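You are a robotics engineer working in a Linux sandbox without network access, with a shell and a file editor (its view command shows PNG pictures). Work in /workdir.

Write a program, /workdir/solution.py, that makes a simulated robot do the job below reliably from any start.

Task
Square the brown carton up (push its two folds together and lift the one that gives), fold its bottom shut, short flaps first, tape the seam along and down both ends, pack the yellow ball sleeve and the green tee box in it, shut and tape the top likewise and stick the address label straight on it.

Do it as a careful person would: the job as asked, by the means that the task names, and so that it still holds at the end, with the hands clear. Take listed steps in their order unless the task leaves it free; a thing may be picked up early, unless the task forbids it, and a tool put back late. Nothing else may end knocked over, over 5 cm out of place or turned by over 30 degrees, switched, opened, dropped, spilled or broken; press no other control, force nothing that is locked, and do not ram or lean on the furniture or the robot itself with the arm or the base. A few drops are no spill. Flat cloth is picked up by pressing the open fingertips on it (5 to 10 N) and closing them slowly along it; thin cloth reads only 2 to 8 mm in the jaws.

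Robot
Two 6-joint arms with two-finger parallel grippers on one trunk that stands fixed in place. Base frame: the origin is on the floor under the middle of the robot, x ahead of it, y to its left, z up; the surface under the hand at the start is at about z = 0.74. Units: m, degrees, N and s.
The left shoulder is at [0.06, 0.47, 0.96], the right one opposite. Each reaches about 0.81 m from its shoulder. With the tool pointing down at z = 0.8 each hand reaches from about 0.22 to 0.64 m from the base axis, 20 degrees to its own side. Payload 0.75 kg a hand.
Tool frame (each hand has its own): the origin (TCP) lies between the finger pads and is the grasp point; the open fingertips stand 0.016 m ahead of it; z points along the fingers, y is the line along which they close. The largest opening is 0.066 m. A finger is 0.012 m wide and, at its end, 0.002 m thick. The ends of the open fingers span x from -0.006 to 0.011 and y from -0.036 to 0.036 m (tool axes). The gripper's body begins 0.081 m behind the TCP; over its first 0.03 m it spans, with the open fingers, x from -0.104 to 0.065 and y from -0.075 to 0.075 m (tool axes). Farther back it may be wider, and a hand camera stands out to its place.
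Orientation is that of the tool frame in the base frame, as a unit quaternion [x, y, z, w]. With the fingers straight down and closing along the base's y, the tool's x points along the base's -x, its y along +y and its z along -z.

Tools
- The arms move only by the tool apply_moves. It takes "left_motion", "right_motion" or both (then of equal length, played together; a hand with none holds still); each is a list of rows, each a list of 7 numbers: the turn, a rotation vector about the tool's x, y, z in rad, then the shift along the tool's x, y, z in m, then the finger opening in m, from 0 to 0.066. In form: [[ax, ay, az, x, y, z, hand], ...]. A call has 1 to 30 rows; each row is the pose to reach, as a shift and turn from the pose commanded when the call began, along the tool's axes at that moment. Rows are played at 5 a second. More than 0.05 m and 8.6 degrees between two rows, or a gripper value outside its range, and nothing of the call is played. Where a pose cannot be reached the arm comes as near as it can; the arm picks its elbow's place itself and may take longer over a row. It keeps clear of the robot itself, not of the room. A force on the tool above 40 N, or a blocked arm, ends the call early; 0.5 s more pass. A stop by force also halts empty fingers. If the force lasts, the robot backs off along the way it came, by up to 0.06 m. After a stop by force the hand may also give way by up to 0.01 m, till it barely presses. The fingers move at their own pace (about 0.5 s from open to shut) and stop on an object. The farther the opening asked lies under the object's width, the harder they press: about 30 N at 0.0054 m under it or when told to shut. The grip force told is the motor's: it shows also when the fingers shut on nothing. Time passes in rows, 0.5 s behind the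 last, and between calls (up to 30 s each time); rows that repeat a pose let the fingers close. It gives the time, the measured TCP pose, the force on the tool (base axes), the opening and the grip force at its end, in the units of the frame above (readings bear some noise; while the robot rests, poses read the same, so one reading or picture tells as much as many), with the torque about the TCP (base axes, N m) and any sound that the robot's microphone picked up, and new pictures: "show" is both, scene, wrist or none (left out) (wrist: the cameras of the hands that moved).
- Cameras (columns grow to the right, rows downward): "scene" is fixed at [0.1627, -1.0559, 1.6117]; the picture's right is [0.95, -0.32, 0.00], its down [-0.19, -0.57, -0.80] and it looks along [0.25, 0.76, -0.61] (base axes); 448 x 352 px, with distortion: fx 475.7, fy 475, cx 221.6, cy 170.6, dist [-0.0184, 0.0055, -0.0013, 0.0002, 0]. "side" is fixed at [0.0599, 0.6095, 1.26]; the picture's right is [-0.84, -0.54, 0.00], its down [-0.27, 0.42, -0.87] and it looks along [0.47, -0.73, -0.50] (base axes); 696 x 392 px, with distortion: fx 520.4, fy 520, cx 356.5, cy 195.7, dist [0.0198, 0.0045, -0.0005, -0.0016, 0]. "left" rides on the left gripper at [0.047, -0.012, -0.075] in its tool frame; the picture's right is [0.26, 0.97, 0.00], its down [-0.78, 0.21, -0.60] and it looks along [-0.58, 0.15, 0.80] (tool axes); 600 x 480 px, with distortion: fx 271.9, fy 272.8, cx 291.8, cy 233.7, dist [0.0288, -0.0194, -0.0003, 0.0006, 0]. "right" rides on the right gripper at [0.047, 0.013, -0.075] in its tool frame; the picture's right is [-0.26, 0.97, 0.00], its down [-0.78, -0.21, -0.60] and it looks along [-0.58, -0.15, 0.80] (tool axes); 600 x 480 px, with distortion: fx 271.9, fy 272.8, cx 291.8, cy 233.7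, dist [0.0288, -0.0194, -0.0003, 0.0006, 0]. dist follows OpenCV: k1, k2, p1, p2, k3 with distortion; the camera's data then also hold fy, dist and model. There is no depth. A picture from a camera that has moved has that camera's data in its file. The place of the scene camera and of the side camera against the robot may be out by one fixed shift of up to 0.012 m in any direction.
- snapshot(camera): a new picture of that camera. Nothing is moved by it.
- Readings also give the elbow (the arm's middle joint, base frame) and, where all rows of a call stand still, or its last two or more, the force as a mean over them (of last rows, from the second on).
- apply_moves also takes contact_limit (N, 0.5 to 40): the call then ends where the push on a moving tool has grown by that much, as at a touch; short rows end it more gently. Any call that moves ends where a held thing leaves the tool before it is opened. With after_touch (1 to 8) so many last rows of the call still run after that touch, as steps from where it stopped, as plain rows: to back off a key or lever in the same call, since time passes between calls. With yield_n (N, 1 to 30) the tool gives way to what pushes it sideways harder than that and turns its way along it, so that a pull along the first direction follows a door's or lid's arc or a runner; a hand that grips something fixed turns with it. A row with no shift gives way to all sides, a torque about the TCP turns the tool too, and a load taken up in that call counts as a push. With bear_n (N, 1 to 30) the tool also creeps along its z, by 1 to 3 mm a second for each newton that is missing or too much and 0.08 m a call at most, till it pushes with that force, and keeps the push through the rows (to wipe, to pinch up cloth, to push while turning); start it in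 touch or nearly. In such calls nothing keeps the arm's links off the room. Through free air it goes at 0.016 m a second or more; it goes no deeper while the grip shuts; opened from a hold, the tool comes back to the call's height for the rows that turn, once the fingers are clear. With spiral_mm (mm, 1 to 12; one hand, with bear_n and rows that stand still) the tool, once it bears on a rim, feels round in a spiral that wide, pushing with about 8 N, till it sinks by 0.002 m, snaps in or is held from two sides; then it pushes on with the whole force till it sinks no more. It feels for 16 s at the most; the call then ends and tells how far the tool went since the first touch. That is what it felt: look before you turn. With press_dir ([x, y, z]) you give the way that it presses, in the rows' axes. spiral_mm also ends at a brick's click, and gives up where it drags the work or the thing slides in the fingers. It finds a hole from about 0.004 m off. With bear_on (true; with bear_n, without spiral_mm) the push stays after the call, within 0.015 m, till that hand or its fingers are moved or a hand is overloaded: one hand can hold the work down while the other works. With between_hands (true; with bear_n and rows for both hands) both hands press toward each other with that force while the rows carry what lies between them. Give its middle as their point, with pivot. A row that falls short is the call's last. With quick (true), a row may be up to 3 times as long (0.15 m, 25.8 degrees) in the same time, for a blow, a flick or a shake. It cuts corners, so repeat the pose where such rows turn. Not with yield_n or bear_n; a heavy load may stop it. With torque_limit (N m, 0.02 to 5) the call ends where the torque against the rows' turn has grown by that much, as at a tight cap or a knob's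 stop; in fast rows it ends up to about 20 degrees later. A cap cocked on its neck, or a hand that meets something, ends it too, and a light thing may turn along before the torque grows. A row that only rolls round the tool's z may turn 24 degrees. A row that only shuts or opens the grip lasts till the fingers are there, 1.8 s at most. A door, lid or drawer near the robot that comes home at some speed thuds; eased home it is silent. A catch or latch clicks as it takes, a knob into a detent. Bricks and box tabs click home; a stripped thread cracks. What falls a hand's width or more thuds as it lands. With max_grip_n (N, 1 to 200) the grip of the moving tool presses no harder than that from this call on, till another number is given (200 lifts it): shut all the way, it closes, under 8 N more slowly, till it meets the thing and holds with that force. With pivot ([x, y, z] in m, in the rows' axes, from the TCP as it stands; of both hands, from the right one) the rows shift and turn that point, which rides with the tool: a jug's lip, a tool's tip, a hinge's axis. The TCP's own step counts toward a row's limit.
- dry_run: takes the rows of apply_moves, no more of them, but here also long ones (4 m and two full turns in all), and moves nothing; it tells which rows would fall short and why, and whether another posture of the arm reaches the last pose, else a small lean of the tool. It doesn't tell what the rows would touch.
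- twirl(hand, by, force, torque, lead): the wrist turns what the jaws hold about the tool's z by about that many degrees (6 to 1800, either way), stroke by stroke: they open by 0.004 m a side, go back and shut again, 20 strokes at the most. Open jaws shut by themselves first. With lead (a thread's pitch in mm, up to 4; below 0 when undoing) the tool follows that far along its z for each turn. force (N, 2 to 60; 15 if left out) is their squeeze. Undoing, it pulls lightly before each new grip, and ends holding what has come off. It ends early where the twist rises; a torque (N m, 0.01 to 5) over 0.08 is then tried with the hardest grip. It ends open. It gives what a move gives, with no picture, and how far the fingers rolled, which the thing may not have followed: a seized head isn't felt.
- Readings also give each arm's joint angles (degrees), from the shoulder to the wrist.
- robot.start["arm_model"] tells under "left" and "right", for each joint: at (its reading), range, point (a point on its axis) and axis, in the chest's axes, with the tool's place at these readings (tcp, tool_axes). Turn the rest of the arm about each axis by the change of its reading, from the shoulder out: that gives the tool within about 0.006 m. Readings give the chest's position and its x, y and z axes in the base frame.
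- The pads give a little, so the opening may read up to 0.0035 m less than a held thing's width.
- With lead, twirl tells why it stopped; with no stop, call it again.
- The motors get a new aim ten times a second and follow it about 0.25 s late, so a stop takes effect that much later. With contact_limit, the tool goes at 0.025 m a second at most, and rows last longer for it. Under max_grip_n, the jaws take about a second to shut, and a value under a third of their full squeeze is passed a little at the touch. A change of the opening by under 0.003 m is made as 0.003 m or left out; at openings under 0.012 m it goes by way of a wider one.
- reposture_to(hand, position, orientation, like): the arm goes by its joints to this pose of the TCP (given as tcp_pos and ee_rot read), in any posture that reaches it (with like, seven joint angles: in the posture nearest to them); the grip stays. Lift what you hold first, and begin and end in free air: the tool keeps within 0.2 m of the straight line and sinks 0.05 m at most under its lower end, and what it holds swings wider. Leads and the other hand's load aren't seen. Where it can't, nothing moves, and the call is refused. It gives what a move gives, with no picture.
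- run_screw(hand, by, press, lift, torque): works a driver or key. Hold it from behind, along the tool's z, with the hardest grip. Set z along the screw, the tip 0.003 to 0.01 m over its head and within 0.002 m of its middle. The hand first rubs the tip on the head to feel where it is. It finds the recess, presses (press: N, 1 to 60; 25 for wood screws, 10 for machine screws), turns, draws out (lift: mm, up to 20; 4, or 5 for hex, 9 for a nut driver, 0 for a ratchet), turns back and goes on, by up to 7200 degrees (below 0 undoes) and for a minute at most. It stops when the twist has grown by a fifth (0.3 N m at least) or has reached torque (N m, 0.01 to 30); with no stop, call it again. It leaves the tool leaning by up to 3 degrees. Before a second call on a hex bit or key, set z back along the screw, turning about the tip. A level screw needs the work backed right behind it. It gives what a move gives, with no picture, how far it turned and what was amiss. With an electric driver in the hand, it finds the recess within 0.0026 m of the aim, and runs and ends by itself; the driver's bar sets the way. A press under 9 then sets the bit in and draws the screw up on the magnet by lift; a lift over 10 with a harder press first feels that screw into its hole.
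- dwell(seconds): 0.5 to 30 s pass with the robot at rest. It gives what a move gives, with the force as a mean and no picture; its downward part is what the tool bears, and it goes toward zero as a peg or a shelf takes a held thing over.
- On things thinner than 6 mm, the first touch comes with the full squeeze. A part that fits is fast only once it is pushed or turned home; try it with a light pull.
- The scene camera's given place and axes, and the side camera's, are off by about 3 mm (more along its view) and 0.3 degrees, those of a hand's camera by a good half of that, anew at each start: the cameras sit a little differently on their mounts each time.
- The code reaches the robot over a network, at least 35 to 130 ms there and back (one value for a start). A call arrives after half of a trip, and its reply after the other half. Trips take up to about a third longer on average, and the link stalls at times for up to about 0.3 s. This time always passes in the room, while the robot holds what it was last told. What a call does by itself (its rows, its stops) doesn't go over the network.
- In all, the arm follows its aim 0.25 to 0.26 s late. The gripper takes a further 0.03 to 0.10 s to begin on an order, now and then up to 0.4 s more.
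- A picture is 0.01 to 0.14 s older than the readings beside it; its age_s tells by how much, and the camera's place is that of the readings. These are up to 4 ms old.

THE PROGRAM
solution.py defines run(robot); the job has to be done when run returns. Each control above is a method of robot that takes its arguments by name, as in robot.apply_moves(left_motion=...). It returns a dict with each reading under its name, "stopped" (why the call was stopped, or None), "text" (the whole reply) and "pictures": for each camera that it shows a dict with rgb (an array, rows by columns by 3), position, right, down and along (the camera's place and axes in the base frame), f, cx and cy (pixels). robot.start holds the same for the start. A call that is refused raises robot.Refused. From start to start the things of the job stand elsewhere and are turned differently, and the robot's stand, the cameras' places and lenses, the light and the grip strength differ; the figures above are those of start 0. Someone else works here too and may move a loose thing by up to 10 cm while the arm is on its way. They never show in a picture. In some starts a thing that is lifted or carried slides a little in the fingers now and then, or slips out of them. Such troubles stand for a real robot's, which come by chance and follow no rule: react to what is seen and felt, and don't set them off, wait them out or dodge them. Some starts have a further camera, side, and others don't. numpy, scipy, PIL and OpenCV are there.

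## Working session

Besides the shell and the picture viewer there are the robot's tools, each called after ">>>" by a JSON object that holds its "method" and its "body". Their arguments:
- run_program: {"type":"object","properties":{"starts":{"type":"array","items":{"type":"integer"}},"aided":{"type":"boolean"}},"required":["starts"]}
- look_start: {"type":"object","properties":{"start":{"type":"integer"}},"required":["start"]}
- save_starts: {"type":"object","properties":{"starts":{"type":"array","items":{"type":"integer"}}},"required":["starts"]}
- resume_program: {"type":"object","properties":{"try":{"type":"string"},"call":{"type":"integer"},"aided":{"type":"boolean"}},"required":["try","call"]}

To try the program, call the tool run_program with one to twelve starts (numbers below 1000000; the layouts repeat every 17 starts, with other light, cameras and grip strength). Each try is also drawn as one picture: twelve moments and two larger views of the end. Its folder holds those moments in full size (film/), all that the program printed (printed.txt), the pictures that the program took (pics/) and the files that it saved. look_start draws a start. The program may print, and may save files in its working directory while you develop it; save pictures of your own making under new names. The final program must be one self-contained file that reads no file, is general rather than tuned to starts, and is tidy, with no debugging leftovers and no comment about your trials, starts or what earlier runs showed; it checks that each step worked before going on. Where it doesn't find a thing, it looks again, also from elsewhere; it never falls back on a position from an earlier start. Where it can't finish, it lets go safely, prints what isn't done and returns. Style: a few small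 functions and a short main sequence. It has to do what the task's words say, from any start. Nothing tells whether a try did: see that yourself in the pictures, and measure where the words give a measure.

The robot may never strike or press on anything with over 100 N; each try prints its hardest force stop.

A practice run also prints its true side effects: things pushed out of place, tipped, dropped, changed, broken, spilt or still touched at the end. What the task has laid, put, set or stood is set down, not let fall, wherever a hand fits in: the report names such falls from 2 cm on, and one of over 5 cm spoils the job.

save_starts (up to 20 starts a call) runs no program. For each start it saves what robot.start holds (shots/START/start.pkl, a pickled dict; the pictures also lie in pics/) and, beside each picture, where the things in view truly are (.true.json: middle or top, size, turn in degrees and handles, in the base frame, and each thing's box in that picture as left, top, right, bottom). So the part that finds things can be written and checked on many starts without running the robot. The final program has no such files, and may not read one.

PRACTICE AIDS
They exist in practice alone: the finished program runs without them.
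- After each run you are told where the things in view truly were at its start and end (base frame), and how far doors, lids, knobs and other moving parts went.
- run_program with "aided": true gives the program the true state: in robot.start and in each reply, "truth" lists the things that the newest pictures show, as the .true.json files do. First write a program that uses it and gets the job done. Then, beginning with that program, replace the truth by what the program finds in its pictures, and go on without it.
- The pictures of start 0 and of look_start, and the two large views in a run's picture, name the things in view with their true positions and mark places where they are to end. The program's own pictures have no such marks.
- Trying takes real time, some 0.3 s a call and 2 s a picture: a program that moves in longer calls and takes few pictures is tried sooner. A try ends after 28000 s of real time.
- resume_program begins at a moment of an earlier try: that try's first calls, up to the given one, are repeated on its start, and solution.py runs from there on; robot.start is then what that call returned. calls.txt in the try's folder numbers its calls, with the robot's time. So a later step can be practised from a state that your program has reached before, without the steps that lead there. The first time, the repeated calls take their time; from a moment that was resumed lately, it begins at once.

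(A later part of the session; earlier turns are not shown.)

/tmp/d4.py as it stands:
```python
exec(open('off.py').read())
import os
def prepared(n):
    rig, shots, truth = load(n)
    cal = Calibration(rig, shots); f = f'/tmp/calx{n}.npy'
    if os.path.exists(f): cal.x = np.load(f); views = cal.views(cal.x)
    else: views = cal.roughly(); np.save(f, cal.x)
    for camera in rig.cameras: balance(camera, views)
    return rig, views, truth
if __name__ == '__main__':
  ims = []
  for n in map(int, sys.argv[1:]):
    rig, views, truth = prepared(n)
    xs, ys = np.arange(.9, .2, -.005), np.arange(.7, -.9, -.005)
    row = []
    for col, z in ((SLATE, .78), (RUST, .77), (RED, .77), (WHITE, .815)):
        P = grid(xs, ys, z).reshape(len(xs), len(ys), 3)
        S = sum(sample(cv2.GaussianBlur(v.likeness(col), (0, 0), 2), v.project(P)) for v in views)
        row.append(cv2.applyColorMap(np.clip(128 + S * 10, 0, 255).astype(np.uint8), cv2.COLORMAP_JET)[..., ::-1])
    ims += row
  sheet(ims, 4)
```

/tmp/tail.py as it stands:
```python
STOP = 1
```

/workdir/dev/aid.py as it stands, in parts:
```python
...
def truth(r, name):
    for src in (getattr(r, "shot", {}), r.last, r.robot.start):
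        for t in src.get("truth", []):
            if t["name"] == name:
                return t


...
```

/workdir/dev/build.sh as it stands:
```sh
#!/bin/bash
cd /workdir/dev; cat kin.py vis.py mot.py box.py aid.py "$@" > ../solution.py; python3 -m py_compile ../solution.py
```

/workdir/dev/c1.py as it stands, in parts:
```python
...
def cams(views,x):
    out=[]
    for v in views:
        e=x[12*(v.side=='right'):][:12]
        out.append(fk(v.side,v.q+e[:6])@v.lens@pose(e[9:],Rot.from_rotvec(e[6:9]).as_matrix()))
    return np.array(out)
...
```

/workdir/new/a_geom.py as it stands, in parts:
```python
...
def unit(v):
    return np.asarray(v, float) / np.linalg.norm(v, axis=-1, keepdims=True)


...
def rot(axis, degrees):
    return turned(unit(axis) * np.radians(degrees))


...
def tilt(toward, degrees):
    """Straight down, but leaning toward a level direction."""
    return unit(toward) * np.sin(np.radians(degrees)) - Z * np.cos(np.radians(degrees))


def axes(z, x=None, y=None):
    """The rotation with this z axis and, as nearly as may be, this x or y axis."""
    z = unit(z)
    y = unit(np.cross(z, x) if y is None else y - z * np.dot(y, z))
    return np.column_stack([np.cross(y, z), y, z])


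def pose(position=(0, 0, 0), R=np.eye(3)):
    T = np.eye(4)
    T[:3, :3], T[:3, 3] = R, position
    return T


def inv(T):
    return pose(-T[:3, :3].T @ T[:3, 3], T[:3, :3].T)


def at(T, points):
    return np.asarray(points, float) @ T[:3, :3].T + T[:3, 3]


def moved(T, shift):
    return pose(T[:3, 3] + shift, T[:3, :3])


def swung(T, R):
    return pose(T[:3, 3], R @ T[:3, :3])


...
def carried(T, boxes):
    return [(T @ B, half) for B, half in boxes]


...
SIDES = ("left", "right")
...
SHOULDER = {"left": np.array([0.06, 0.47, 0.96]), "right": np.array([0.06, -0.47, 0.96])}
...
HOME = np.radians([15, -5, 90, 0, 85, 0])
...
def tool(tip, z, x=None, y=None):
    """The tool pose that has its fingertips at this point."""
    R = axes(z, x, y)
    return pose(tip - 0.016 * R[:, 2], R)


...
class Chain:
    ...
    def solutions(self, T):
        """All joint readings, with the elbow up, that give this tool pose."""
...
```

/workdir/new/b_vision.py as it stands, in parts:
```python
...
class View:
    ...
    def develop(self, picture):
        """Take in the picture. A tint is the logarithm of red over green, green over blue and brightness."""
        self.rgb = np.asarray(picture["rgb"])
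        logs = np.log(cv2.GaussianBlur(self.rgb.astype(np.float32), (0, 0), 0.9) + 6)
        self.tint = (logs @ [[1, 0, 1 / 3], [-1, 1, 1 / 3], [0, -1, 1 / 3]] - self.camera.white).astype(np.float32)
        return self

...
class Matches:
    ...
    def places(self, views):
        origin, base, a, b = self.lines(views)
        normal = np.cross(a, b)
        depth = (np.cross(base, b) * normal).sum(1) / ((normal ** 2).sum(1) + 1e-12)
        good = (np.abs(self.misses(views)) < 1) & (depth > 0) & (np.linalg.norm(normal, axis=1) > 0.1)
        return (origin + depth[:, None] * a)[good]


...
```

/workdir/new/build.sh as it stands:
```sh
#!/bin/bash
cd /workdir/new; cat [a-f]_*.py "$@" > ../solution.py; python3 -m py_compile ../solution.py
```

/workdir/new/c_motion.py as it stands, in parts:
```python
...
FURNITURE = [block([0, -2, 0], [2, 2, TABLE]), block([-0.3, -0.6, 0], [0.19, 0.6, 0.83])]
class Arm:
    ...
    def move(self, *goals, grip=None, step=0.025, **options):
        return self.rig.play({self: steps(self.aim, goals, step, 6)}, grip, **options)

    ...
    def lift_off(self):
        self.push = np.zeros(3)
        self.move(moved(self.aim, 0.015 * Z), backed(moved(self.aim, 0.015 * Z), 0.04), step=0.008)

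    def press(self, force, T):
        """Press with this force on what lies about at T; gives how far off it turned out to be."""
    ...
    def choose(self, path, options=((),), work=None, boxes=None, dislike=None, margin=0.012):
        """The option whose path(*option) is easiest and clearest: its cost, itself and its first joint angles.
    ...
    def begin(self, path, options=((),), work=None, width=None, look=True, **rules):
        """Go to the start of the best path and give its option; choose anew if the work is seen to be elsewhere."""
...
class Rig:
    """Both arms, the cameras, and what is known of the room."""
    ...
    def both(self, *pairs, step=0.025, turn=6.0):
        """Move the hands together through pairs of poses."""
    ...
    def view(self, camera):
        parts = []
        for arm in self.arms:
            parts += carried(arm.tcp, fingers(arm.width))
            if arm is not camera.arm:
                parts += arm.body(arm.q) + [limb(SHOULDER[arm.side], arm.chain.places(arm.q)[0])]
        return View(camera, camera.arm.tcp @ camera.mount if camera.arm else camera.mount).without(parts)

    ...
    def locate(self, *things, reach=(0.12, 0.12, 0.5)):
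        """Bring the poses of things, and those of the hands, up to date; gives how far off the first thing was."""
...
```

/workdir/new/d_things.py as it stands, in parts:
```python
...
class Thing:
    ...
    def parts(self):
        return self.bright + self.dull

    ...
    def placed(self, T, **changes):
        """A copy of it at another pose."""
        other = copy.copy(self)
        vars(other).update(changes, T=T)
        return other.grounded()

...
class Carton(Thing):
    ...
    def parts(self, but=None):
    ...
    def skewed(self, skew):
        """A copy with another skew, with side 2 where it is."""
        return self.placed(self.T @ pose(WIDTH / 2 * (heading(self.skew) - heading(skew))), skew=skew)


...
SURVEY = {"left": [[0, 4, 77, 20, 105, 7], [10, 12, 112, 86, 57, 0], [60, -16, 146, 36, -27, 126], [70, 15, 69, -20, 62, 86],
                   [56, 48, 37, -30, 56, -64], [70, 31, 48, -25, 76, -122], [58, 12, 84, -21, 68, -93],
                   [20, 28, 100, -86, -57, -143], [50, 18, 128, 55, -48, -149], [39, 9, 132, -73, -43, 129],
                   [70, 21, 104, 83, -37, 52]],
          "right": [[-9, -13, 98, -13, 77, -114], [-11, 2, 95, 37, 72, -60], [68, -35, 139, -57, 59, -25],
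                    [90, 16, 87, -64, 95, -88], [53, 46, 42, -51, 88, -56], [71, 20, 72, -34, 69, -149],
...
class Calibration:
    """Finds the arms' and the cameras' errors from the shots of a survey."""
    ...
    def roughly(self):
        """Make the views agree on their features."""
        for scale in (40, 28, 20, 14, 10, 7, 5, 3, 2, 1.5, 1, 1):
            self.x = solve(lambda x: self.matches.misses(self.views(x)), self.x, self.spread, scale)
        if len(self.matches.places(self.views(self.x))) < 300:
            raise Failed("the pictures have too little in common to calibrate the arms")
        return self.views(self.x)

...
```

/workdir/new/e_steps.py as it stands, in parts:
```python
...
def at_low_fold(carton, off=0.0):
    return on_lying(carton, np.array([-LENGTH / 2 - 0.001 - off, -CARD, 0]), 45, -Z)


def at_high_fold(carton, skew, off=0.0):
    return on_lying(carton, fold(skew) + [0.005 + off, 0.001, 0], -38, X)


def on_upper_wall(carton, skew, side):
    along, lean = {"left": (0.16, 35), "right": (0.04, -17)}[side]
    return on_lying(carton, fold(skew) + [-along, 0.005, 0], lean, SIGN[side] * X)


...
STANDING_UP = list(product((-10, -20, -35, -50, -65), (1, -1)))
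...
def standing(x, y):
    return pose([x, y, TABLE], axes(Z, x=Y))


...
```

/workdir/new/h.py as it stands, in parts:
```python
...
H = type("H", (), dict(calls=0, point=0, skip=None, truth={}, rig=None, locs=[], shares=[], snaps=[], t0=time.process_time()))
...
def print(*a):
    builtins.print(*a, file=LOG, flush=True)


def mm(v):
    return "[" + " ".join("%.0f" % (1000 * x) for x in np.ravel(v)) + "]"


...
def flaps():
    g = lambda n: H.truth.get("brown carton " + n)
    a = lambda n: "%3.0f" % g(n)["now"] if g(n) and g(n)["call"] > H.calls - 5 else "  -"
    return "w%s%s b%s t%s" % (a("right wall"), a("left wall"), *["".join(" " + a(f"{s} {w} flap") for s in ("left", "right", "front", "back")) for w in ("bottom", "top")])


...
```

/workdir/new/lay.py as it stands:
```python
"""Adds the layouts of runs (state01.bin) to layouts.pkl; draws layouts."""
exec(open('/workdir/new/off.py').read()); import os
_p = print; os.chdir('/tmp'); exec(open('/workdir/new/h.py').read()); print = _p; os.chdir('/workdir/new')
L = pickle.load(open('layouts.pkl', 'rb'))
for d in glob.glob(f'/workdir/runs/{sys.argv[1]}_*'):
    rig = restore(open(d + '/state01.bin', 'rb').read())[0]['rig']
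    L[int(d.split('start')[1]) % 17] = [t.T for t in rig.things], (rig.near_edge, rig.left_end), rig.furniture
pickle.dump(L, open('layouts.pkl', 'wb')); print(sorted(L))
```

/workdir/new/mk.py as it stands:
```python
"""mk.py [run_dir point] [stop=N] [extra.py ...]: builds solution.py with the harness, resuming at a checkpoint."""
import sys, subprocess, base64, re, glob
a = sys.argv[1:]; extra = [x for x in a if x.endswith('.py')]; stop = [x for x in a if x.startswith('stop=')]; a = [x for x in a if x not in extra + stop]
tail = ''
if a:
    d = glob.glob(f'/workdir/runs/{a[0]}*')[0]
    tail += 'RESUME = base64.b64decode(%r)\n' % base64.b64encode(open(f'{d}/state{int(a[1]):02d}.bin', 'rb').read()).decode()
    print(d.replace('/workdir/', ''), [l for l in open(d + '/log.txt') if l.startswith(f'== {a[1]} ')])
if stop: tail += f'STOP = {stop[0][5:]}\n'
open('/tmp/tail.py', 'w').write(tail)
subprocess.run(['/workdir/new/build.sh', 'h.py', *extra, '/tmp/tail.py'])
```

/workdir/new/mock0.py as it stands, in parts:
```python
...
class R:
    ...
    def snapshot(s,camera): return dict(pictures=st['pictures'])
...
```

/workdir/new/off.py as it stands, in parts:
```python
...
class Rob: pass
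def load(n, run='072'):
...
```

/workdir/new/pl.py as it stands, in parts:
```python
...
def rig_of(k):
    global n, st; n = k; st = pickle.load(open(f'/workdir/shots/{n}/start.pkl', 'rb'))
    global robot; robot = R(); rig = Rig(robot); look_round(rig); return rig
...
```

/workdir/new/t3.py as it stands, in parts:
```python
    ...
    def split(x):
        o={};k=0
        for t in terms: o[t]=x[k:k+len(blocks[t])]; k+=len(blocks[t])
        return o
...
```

View /workdir/v/a.png

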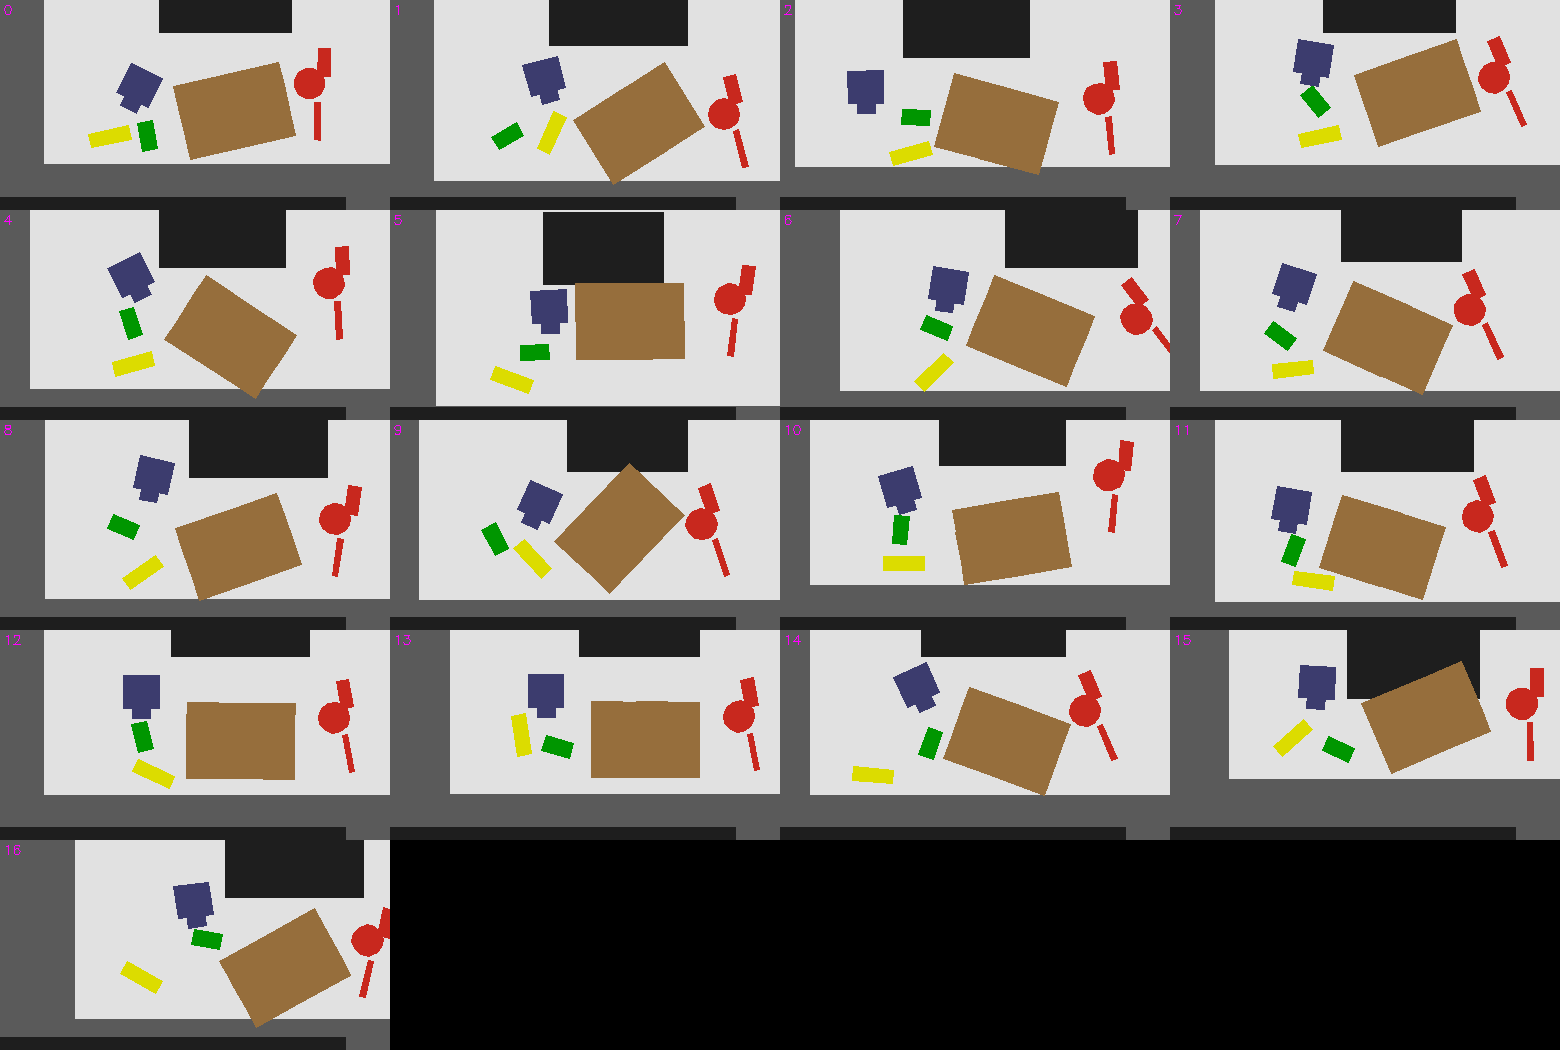

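```bash
cd /workdir/new
cat > /tmp/p2.py <<'E'
exec(open('/workdir/new/pl.py').read())
rig = rig_of(13); rig.things = []; fixed = FURNITURE[1:]; rig.bench = standing(.40, -.04)
for a in range(-40, 51, 15):
    print('bearing', 90 + a)
    for x in (.36, .42, .48, .54):
        row = ''
        for y in (-.3, -.25, -.2, -.15, -.1):
            flat = rig.carton.placed(pose([x, y, 0], rot(Z, a) @ axes(-X, x=Y)))
            cs = [arm.choose(path, options, boxes=fixed + (flat.skewed(80).parts() and carried(flat.skewed(80).T, flat.skewed(80).parts()) if k == 4 else []))[0] for k, (arm, path, options) in enumerate((
            (rig.left, lambda: [at_low_fold(flat, 0.012)], [()]),
            (rig.left, lambda: [on_upper_wall(flat, 90, "left")], [()]),
            (rig.right, lambda: [at_high_fold(flat, skew, 0.012) for skew in (0, 45, 90)], [()]),
            (rig.right, lambda: [on_upper_wall(flat, skew, "right") for skew in (80, 135)], [()]),
            (rig.right, partial(standing_up, flat.skewed(80), rig.bench), STANDING_UP)))]
            row += ' ' + ''.join('X' if c > 4.5 else str(int(2 * c)) for c in cs)
        print('  ', x, row)
E
python3 /tmp/p2.py
```

```text
bearing 50
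   0.36  XXX00 XXX00 XXX00 XXX00 XXX00
   0.42  XXX00 XXX00 XXX00 XXX00 XXX00
   0.48  XX000 XX000 XX000 XX000 XX1X0
   0.54  XX000 XX000 XX0X0 XX0X0 XX0X0
bearing 65
   0.36  XXX01 XXX01 XXX01 10X01 00X01
   0.42  XX000 XX000 XX000 XX000 X0000
   0.48  XX000 XX000 XX000 XX000 XX0X0
   0.54  XX000 XX000 XX030 XX0X0 XX0X0
bearing 80
   0.36  XX002 00001 00001 00001 00001
   0.42  XX001 XX000 10000 00000 00000
   0.48  XX000 XX000 XX000 2X000 100X0
   0.54  XX000 XX000 XX000 XX0X0 XX0X0
bearing 95
   0.36  0100X 0000X 00001 00001 00001
   0.42  1X00X 0000X 00000 00000 00000
   0.48  XX005 1X002 00000 00000 00020
   0.54  XX002 XX001 2X000 010X0 000X0
bearing 110
   0.36  X000X X000X X000X X000X X0001
   0.42  2X006 10005 00004 00002 00000
   0.48  1X102 00002 00002 00001 00000
   0.54  XXX00 1XX00 00X00 00X20 00XX0
bearing 125
   0.36  X000X X0006 X0004 X0003 X0001
   0.42  XX101 X0101 X0102 X0101 X0100
   0.48  1XX00 20X00 20X00 10X00 00X00
   0.54  XXX00 2XX00 40X00 10X10 00XX0
bearing 140
   0.36  XX101 X0101 X0101 X0201 X0X00
   0.42  XXX00 X0X00 X0X00 X0X00 X0X00
   0.48  XXX00 XXX00 X0X00 X0X00 X0X00
   0.54  XXX00 1XX00 00X10 00XX0 00XX0
```

```bash
cd /workdir/new; cat > x2.py <<'E'


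def tr(rig, what):
    rig.robot.snapshot(camera="scene"); t = H.truth["brown carton"]
    print(what, "carton", mm(t["centre"][:2]), t["yaw"], flaps()[:8], *[mm((a.tcp - a.aim)[:3, 3]) for a in rig.arms], *[np.round(rig.last[a.side + "_wrist_force"]) for a in rig.arms])


def patch(rig):
    arm, c = rig.right, rig.carton
    top = np.r_[c.T[:2, 3], 0.75]
    T = tool(top, tilt(X, 10), x=-X)
    arm.begin(lambda: [moved(T, 0.05 * Z), T], [()], c, 0.0)
    T = moved(T, arm.press(-8 * Z, T)); tr(rig, "pressed")
    for d in (-0.04 * X, -0.04 * X, 0.05 * Y, 0.05 * Y):
        T = moved(T, d); arm.move(T, step=0.01); tr(rig, mm(d))
    arm.lift_off(); rig.locate(c)
    Ts = []
    for arm, spot in zip(rig.arms, ([0.15, 0, 0.04], [-0.15, 0, -0.04])):
        p = np.r_[at(c.T, spot)[:2], 0.748]; u = unit((p - SHOULDER[arm.side]) * [1, 1, 0])
        T = tool(p, tilt(u, 15), x=-u)
        arm.begin(lambda: [moved(T, 0.05 * Z), T], [()], c, 0.0, look=False)
        Ts.append(moved(T, arm.press(-6 * Z, T)))
    tr(rig, "both")
    for a in (10, 20, 30, 20, 10, 0, -10, -20):
        M = swung(c.T, rot(Z, a)) @ inv(c.T)
        rig.both([pose((M @ T)[:3, 3], T[:3, :3]) for T in Ts], step=0.01); tr(rig, str(a))
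    raise KeyboardInterrupt
E
python3 mk.py 073 4 x2.py
```

```text
runs/073_start13 ['== 4 square carton #168 t=242 cpu=69\n']
```

>>> {"method": "resume_program", "body": {"try": "runs/073_start13", "call": 168, "aided": true}}

```text
start 13: the program ran to its end; ended at 283 s after 51 calls; force stops 0; side effects: mail carton back is still touched; mail carton left bottom is still touched; picture: runs/076_start13/film.png
truly, at the start (base frame, m): brown carton middle [0.48, -0.225, 0.742], turned -90.0 degrees; yellow ball sleeve middle [0.494, 0.112, 0.763], turned -171.0 degrees; brown carton inside top [0.435, -0.225, 0.818], turned -90.0 degrees; green tee box middle [0.455, -0.009, 0.755], turned 73.0 degrees; address label middle [0.601, 0.03, 0.815], turned -90.0 degrees; brown carton back bottom flap middle [0.391, -0.375, 0.751], turned to 0.0 degrees (shut 90.0, open 0.0); brown carton front bottom flap middle [0.391, -0.225, 0.742], turned to 0.0 degrees (shut 90.0, open 0.0); brown carton left bottom flap middle [0.395, -0.195, 0.748], turned to 0.0 degrees (shut 90.0, open 0.0); brown carton right bottom flap middle [0.395, -0.405, 0.744], turned to -0.0 degrees (shut 90.0, open 0.0); brown carton back wall middle [0.48, -0.375, 0.751], turned to 178.0 degrees (shut 90.0, open 0.0); brown carton left wall middle [0.48, -0.195, 0.748], turned to 2.0 degrees (shut 90.0, open 0.0); brown carton right wall middle [0.48, -0.405, 0.744], turned to 2.0 degrees (shut 90.0, open 0.0); brown carton back top flap middle [0.569, -0.375, 0.751], turned to 0.0 degrees (shut 90.0, open 0.0); brown carton left top flap middle [0.565, -0.195, 0.748], turned to 0.0 degrees (shut 90.0, open 0.0); brown carton front top flap middle [0.569, -0.225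, 0.742], turned to 0.0 degrees (shut 90.0, open 0.0); brown carton right top flap middle [0.565, -0.405, 0.744], turned to -0.0 degrees (shut 90.0, open 0.0)
truly, at the end (base frame, m): brown carton middle [0.446, -0.149, 0.742], turned -103.0 degrees; yellow ball sleeve middle [0.512, 0.251, 0.763], turned 90.0 degrees; brown carton inside top [0.403, -0.139, 0.818], turned -103.0 degrees; green tee box middle [0.6, 0.311, 0.755], turned 180.0 degrees; address label middle [0.601, 0.03, 0.815], turned -90.0 degrees; brown carton right wall middle [0.407, -0.324, 0.744], turned to 2.0 degrees (shut 90.0, open 0.0); brown carton left bottom flap middle [0.37, -0.101, 0.748], turned to 0.3 degrees (shut 90.0, open 0.0); brown carton left wall middle [0.453, -0.119, 0.748], turned to 2.0 degrees (shut 90.0, open 0.0); brown carton back wall middle [0.414, -0.295, 0.751], turned to 178.0 degrees (shut 90.0, open 0.0); brown carton right top flap middle [0.49, -0.343, 0.744], turned to -0.0 degrees (shut 90.0, open 0.0); brown carton front bottom flap middle [0.36, -0.129, 0.742], turned to 0.0 degrees (shut 90.0, open 0.0); brown carton back top flap middle [0.5, -0.314, 0.751], turned to 0.0 degrees (shut 90.0, open 0.0); brown carton right bottom flap middle [0.324, -0.306, 0.744], turned to -0.0 degrees (shut 90.0, open 0.0); brown carton back bottom flap middle [0.327, -0.275, 0.751], turned to 0.0 degrees (shut 90.0, open 0.0); brown carton left top flap middle [0.536, -0.138, 0.748], turned to 0.0 degrees (shut 90.0, open 0.0); brown carton front top flap middle [0.533, -0.168, 0.742], turned to 0.0 degrees (shut 90.0, open 0.0)
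truly, parts that move: brown carton back bottom flap turns from 90 (shut) to 0 (open) degrees: 0 at the start, 0 to 0 on the way, 0 at the end; brown carton front bottom flap turns from 90 (shut) to 0 (open) degrees: 0 at the start, 0 to 0 on the way, 0 at the end; brown carton left bottom flap turns from 90 (shut) to 0 (open) degrees: 0 at the start, 0 to 0.4 on the way, 0.3 at the end; brown carton right bottom flap turns from 90 (shut) to 0 (open) degrees: -0 at the start, -0 to -0 on the way, -0 at the end; brown carton back wall turns from 90 (shut) to 0 (open) degrees: 178 at the start, 178 to 178 on the way, 178 at the end; brown carton left wall turns from 90 (shut) to 0 (open) degrees: 2 at the start, 2 to 2 on the way, 2 at the end; brown carton right wall turns from 90 (shut) to 0 (open) degrees: 2 at the start, 2 to 2 on the way, 2 at the end; brown carton back top flap turns from 90 (shut) to 0 (open) degrees: 0 at the start, 0 to 0 on the way, 0 at the end
```

```bash
cd /workdir; cut -c1-200 runs/076*/log.txt
```

```text
  #176 see checkpoint/patch carton 0.97 sc ri le si d=1 [-0 -0 -0] [-0 -1 0] [484 -301] 90 sk 2 [0 0 0 0] err [4 -1 -0] -0 w  2  2 b   0  -0   0   0 t   0  -0   0   0
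  r checkpoint/patch cost 0.02 [] [ 25  26 104  -9  41  31]
  #179 press r checkpoint/patch [0 0 4] [1. 1. 2.]
pressed carton [482 -224] -90.0 w  2  2  [-0 -2 1] [-2 -1 1] [-2.  2.  0.] [1. 1. 2.]
[-40 -0 -0] carton [453 -226] -92.0 w  2  2  [-0 -2 1] [2 -3 -0] [-3.  2. -1.] [5. 2. 2.]
[-40 -0 -0] carton [425 -227] -95.0 w  2  2  [-1 -2 0] [3 -2 1] [-1.  2. -1.] [5. 2. 2.]
[0 50 0] carton [430 -188] -96.0 w  2  2  [-1 -2 1] [5 -10 0] [-2.  3.  0.] [-3. -7. 12.]
[0 50 0] carton [434 -141] -97.0 w  2  2  [-1 -2 1] [7 -11 0] [-1.  1.  1.] [-2. -8. 13.]
  #194 see checkpoint/patch carton 0.05 0.99 sc ri le si d=134 [1 2 -1] [-0 -2 -1] [425 -214] 82 sk 2 [0 0 0 0] err [4 -2 -0] 0 w  2  2 b   0  -0   0   0 t   0  -0   0   0
   why: 1 of 1 options have postures
   why: 0.84 [] body other 5 front carton -2 front furniture0 5
  l checkpoint/patch cost 1.59 [] [56 57 44  1 66 -5]
  #197 press l checkpoint/patch [0 0 1] [-0. -0. 13.]
  r checkpoint/patch cost 0.06 [] [ 17  15 123  -3  26   4]
  #200 press r checkpoint/patch [0 0 6] [3. 1. 0.]
both carton [434 -143] -97.0 w  2  2  [-2 -2 2] [-0 -1 1] [-0.  0. 13.] [3. 1. 0.]
10 carton [424 -140] -88.0 w  2  2  [2 1 1] [-0 -1 -0] [ 5. -7.  3.] [-5. -1.  8.]
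20 carton [411 -141] -78.0 w  2  2  [1 -0 2] [-1 -2 -1] [ 4. -7.  2.] [-6. -2.  8.]
30 carton [399 -143] -68.0 w  2  2  [0 -1 2] [0 -2 -0] [-3.  7.  9.] [-7. -3.  9.]
20 carton [408 -141] -76.0 w  2  2  [-5 -3 1] [2 0 -0] [ 3. -9.  2.] [6. 2. 0.]
10 carton [420 -141] -85.0 w  2  2  [-7 -4 1] [1 0 -0] [-6.  7.  8.] [ 5.  1. -0.]
0 carton [434 -144] -94.0 w  2  2  [-6 -5 1] [2 -2 0] [-5.  6.  6.] [5. 1. 1.]
-10 carton [446 -149] -103.0 w  2  2  [-8 -5 0] [2 -3 -0] [-6.  7.  7.] [5. 1. 2.]
FAILED #215     rows = self.rows(paths, grip)
  File "solution.py", line 726, in rows
    for k, step in enumerate(zip(*[arm.plan(path) for arm, path in paths.items()])):
                                   ~~~~~~~~^^^^^^
  File "solution.py", line 549, in plan
    raise Failed(f"the {self.side} hand cannot follow its path")
<run_path>.Failed: the left hand cannot follow its path

end w  2  2 b   0  -0   0   0 t   0  -0   0   0
```

```bash
cd /workdir/new; cat > /tmp/d6.py <<'E'
__name__ = 'x'
exec(open('/tmp/d4.py').read())
import json
def load2(d):
    """A survey rebuilt from a run's pictures."""
    n = int(d.split('start')[1]); st = pickle.load(open(f'/workdir/shots/{n}/start.pkl', 'rb'))
    rob = Rob(); rob.start = st; rig = Rig(rob); shots = []; cams = {c.name: c for c in rig.cameras}
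    fs = [f for f in sorted(glob.glob(d + '/pics/*.json')) if '/000_' not in f and 'true' not in f][:22 + len(cams)]
    k = {'left': 0, 'right': 0}
    for f in fs:
        j = json.load(open(f)); cam = cams[f.split('_')[-1][:-5]]; qs = {s: HOME for s in SIDES}
        if cam.arm:
            T = pose(j['position'], axes(j['along'], x=j['right'])) @ inv(cam.mount); want = np.radians(SURVEY[cam.name][k[cam.name]]) if k[cam.name] < 11 else HOME; k[cam.name] += 1
            qs[cam.name] = min(cam.arm.nominal.solutions(T), key=lambda q: np.abs(q - want).sum())
        rig.last = dict(st, **{s + '_joint angles': np.insert(np.degrees(q), 2, 0) for s, q in qs.items()})
        shots.append((rig.view(cam).develop({'rgb': cv2.imread(f[:-4] + 'png')[..., ::-1].copy()}), cam.arm and cam.arm.q))
    return rig, shots
if sys.argv[0].endswith('d6.py'):
  for n in map(int, sys.argv[1:]):
    rig, shots = load2(glob.glob(f'/workdir/runs/075_start{n}')[0]) if n not in (4, 5, 9, 13, 16) else load(n)[:2]
    cal = Calibration(rig, shots); P = cal.matches.places(cal.roughly()); np.save(f'/tmp/pts{n}.npy', P); print(n, len(P))
E
export OMP_NUM_THREADS=1 OPENBLAS_NUM_THREADS=1; python3 /tmp/d6.py 15 5 2 & python3 /tmp/d6.py 9 4 13; wait
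python3 - <<'E'
import numpy as np, cv2
ims = []
for n in (15, 5, 2, 9, 4, 13):
    P = np.load(f'/tmp/pts{n}.npy'); P = P[np.all((P > [0.4, -0.8, 0.83]) & (P < [1.1, 0.6, 1.15]), 1)]
    im = np.full((280, 480, 3), 255, np.uint8)
    for x in np.arange(.5, 1.1, .1): cv2.line(im, (0, int((1.1 - x) * 400)), (480, int((1.1 - x) * 400)), (220, 220, 220)); cv2.putText(im, '%.1f' % x, (0, int((1.1 - x) * 400)), 0, .35, (0, 0, 0))
    for p in P: cv2.circle(im, (int((.4 - p[1]) * 400), int((1.1 - p[0]) * 400)), 1, cv2.applyColorMap(np.uint8([[(p[2] - .83) / .25 * 255 if p[2] < 1.08 else 255]]), cv2.COLORMAP_JET)[0, 0].tolist(), -1)
    cv2.putText(im, '%d: %d' % (n, len(P)), (40, 14), 0, .5, (0, 0, 0)); ims.append(im)
cv2.imwrite('/workdir/v/a.png', np.vstack([np.hstack(ims[:3]), np.hstack(ims[3:])]))
E
```

```text
15 6934
5 8009
2 5490
9 8097
4 8204
13 7066
```

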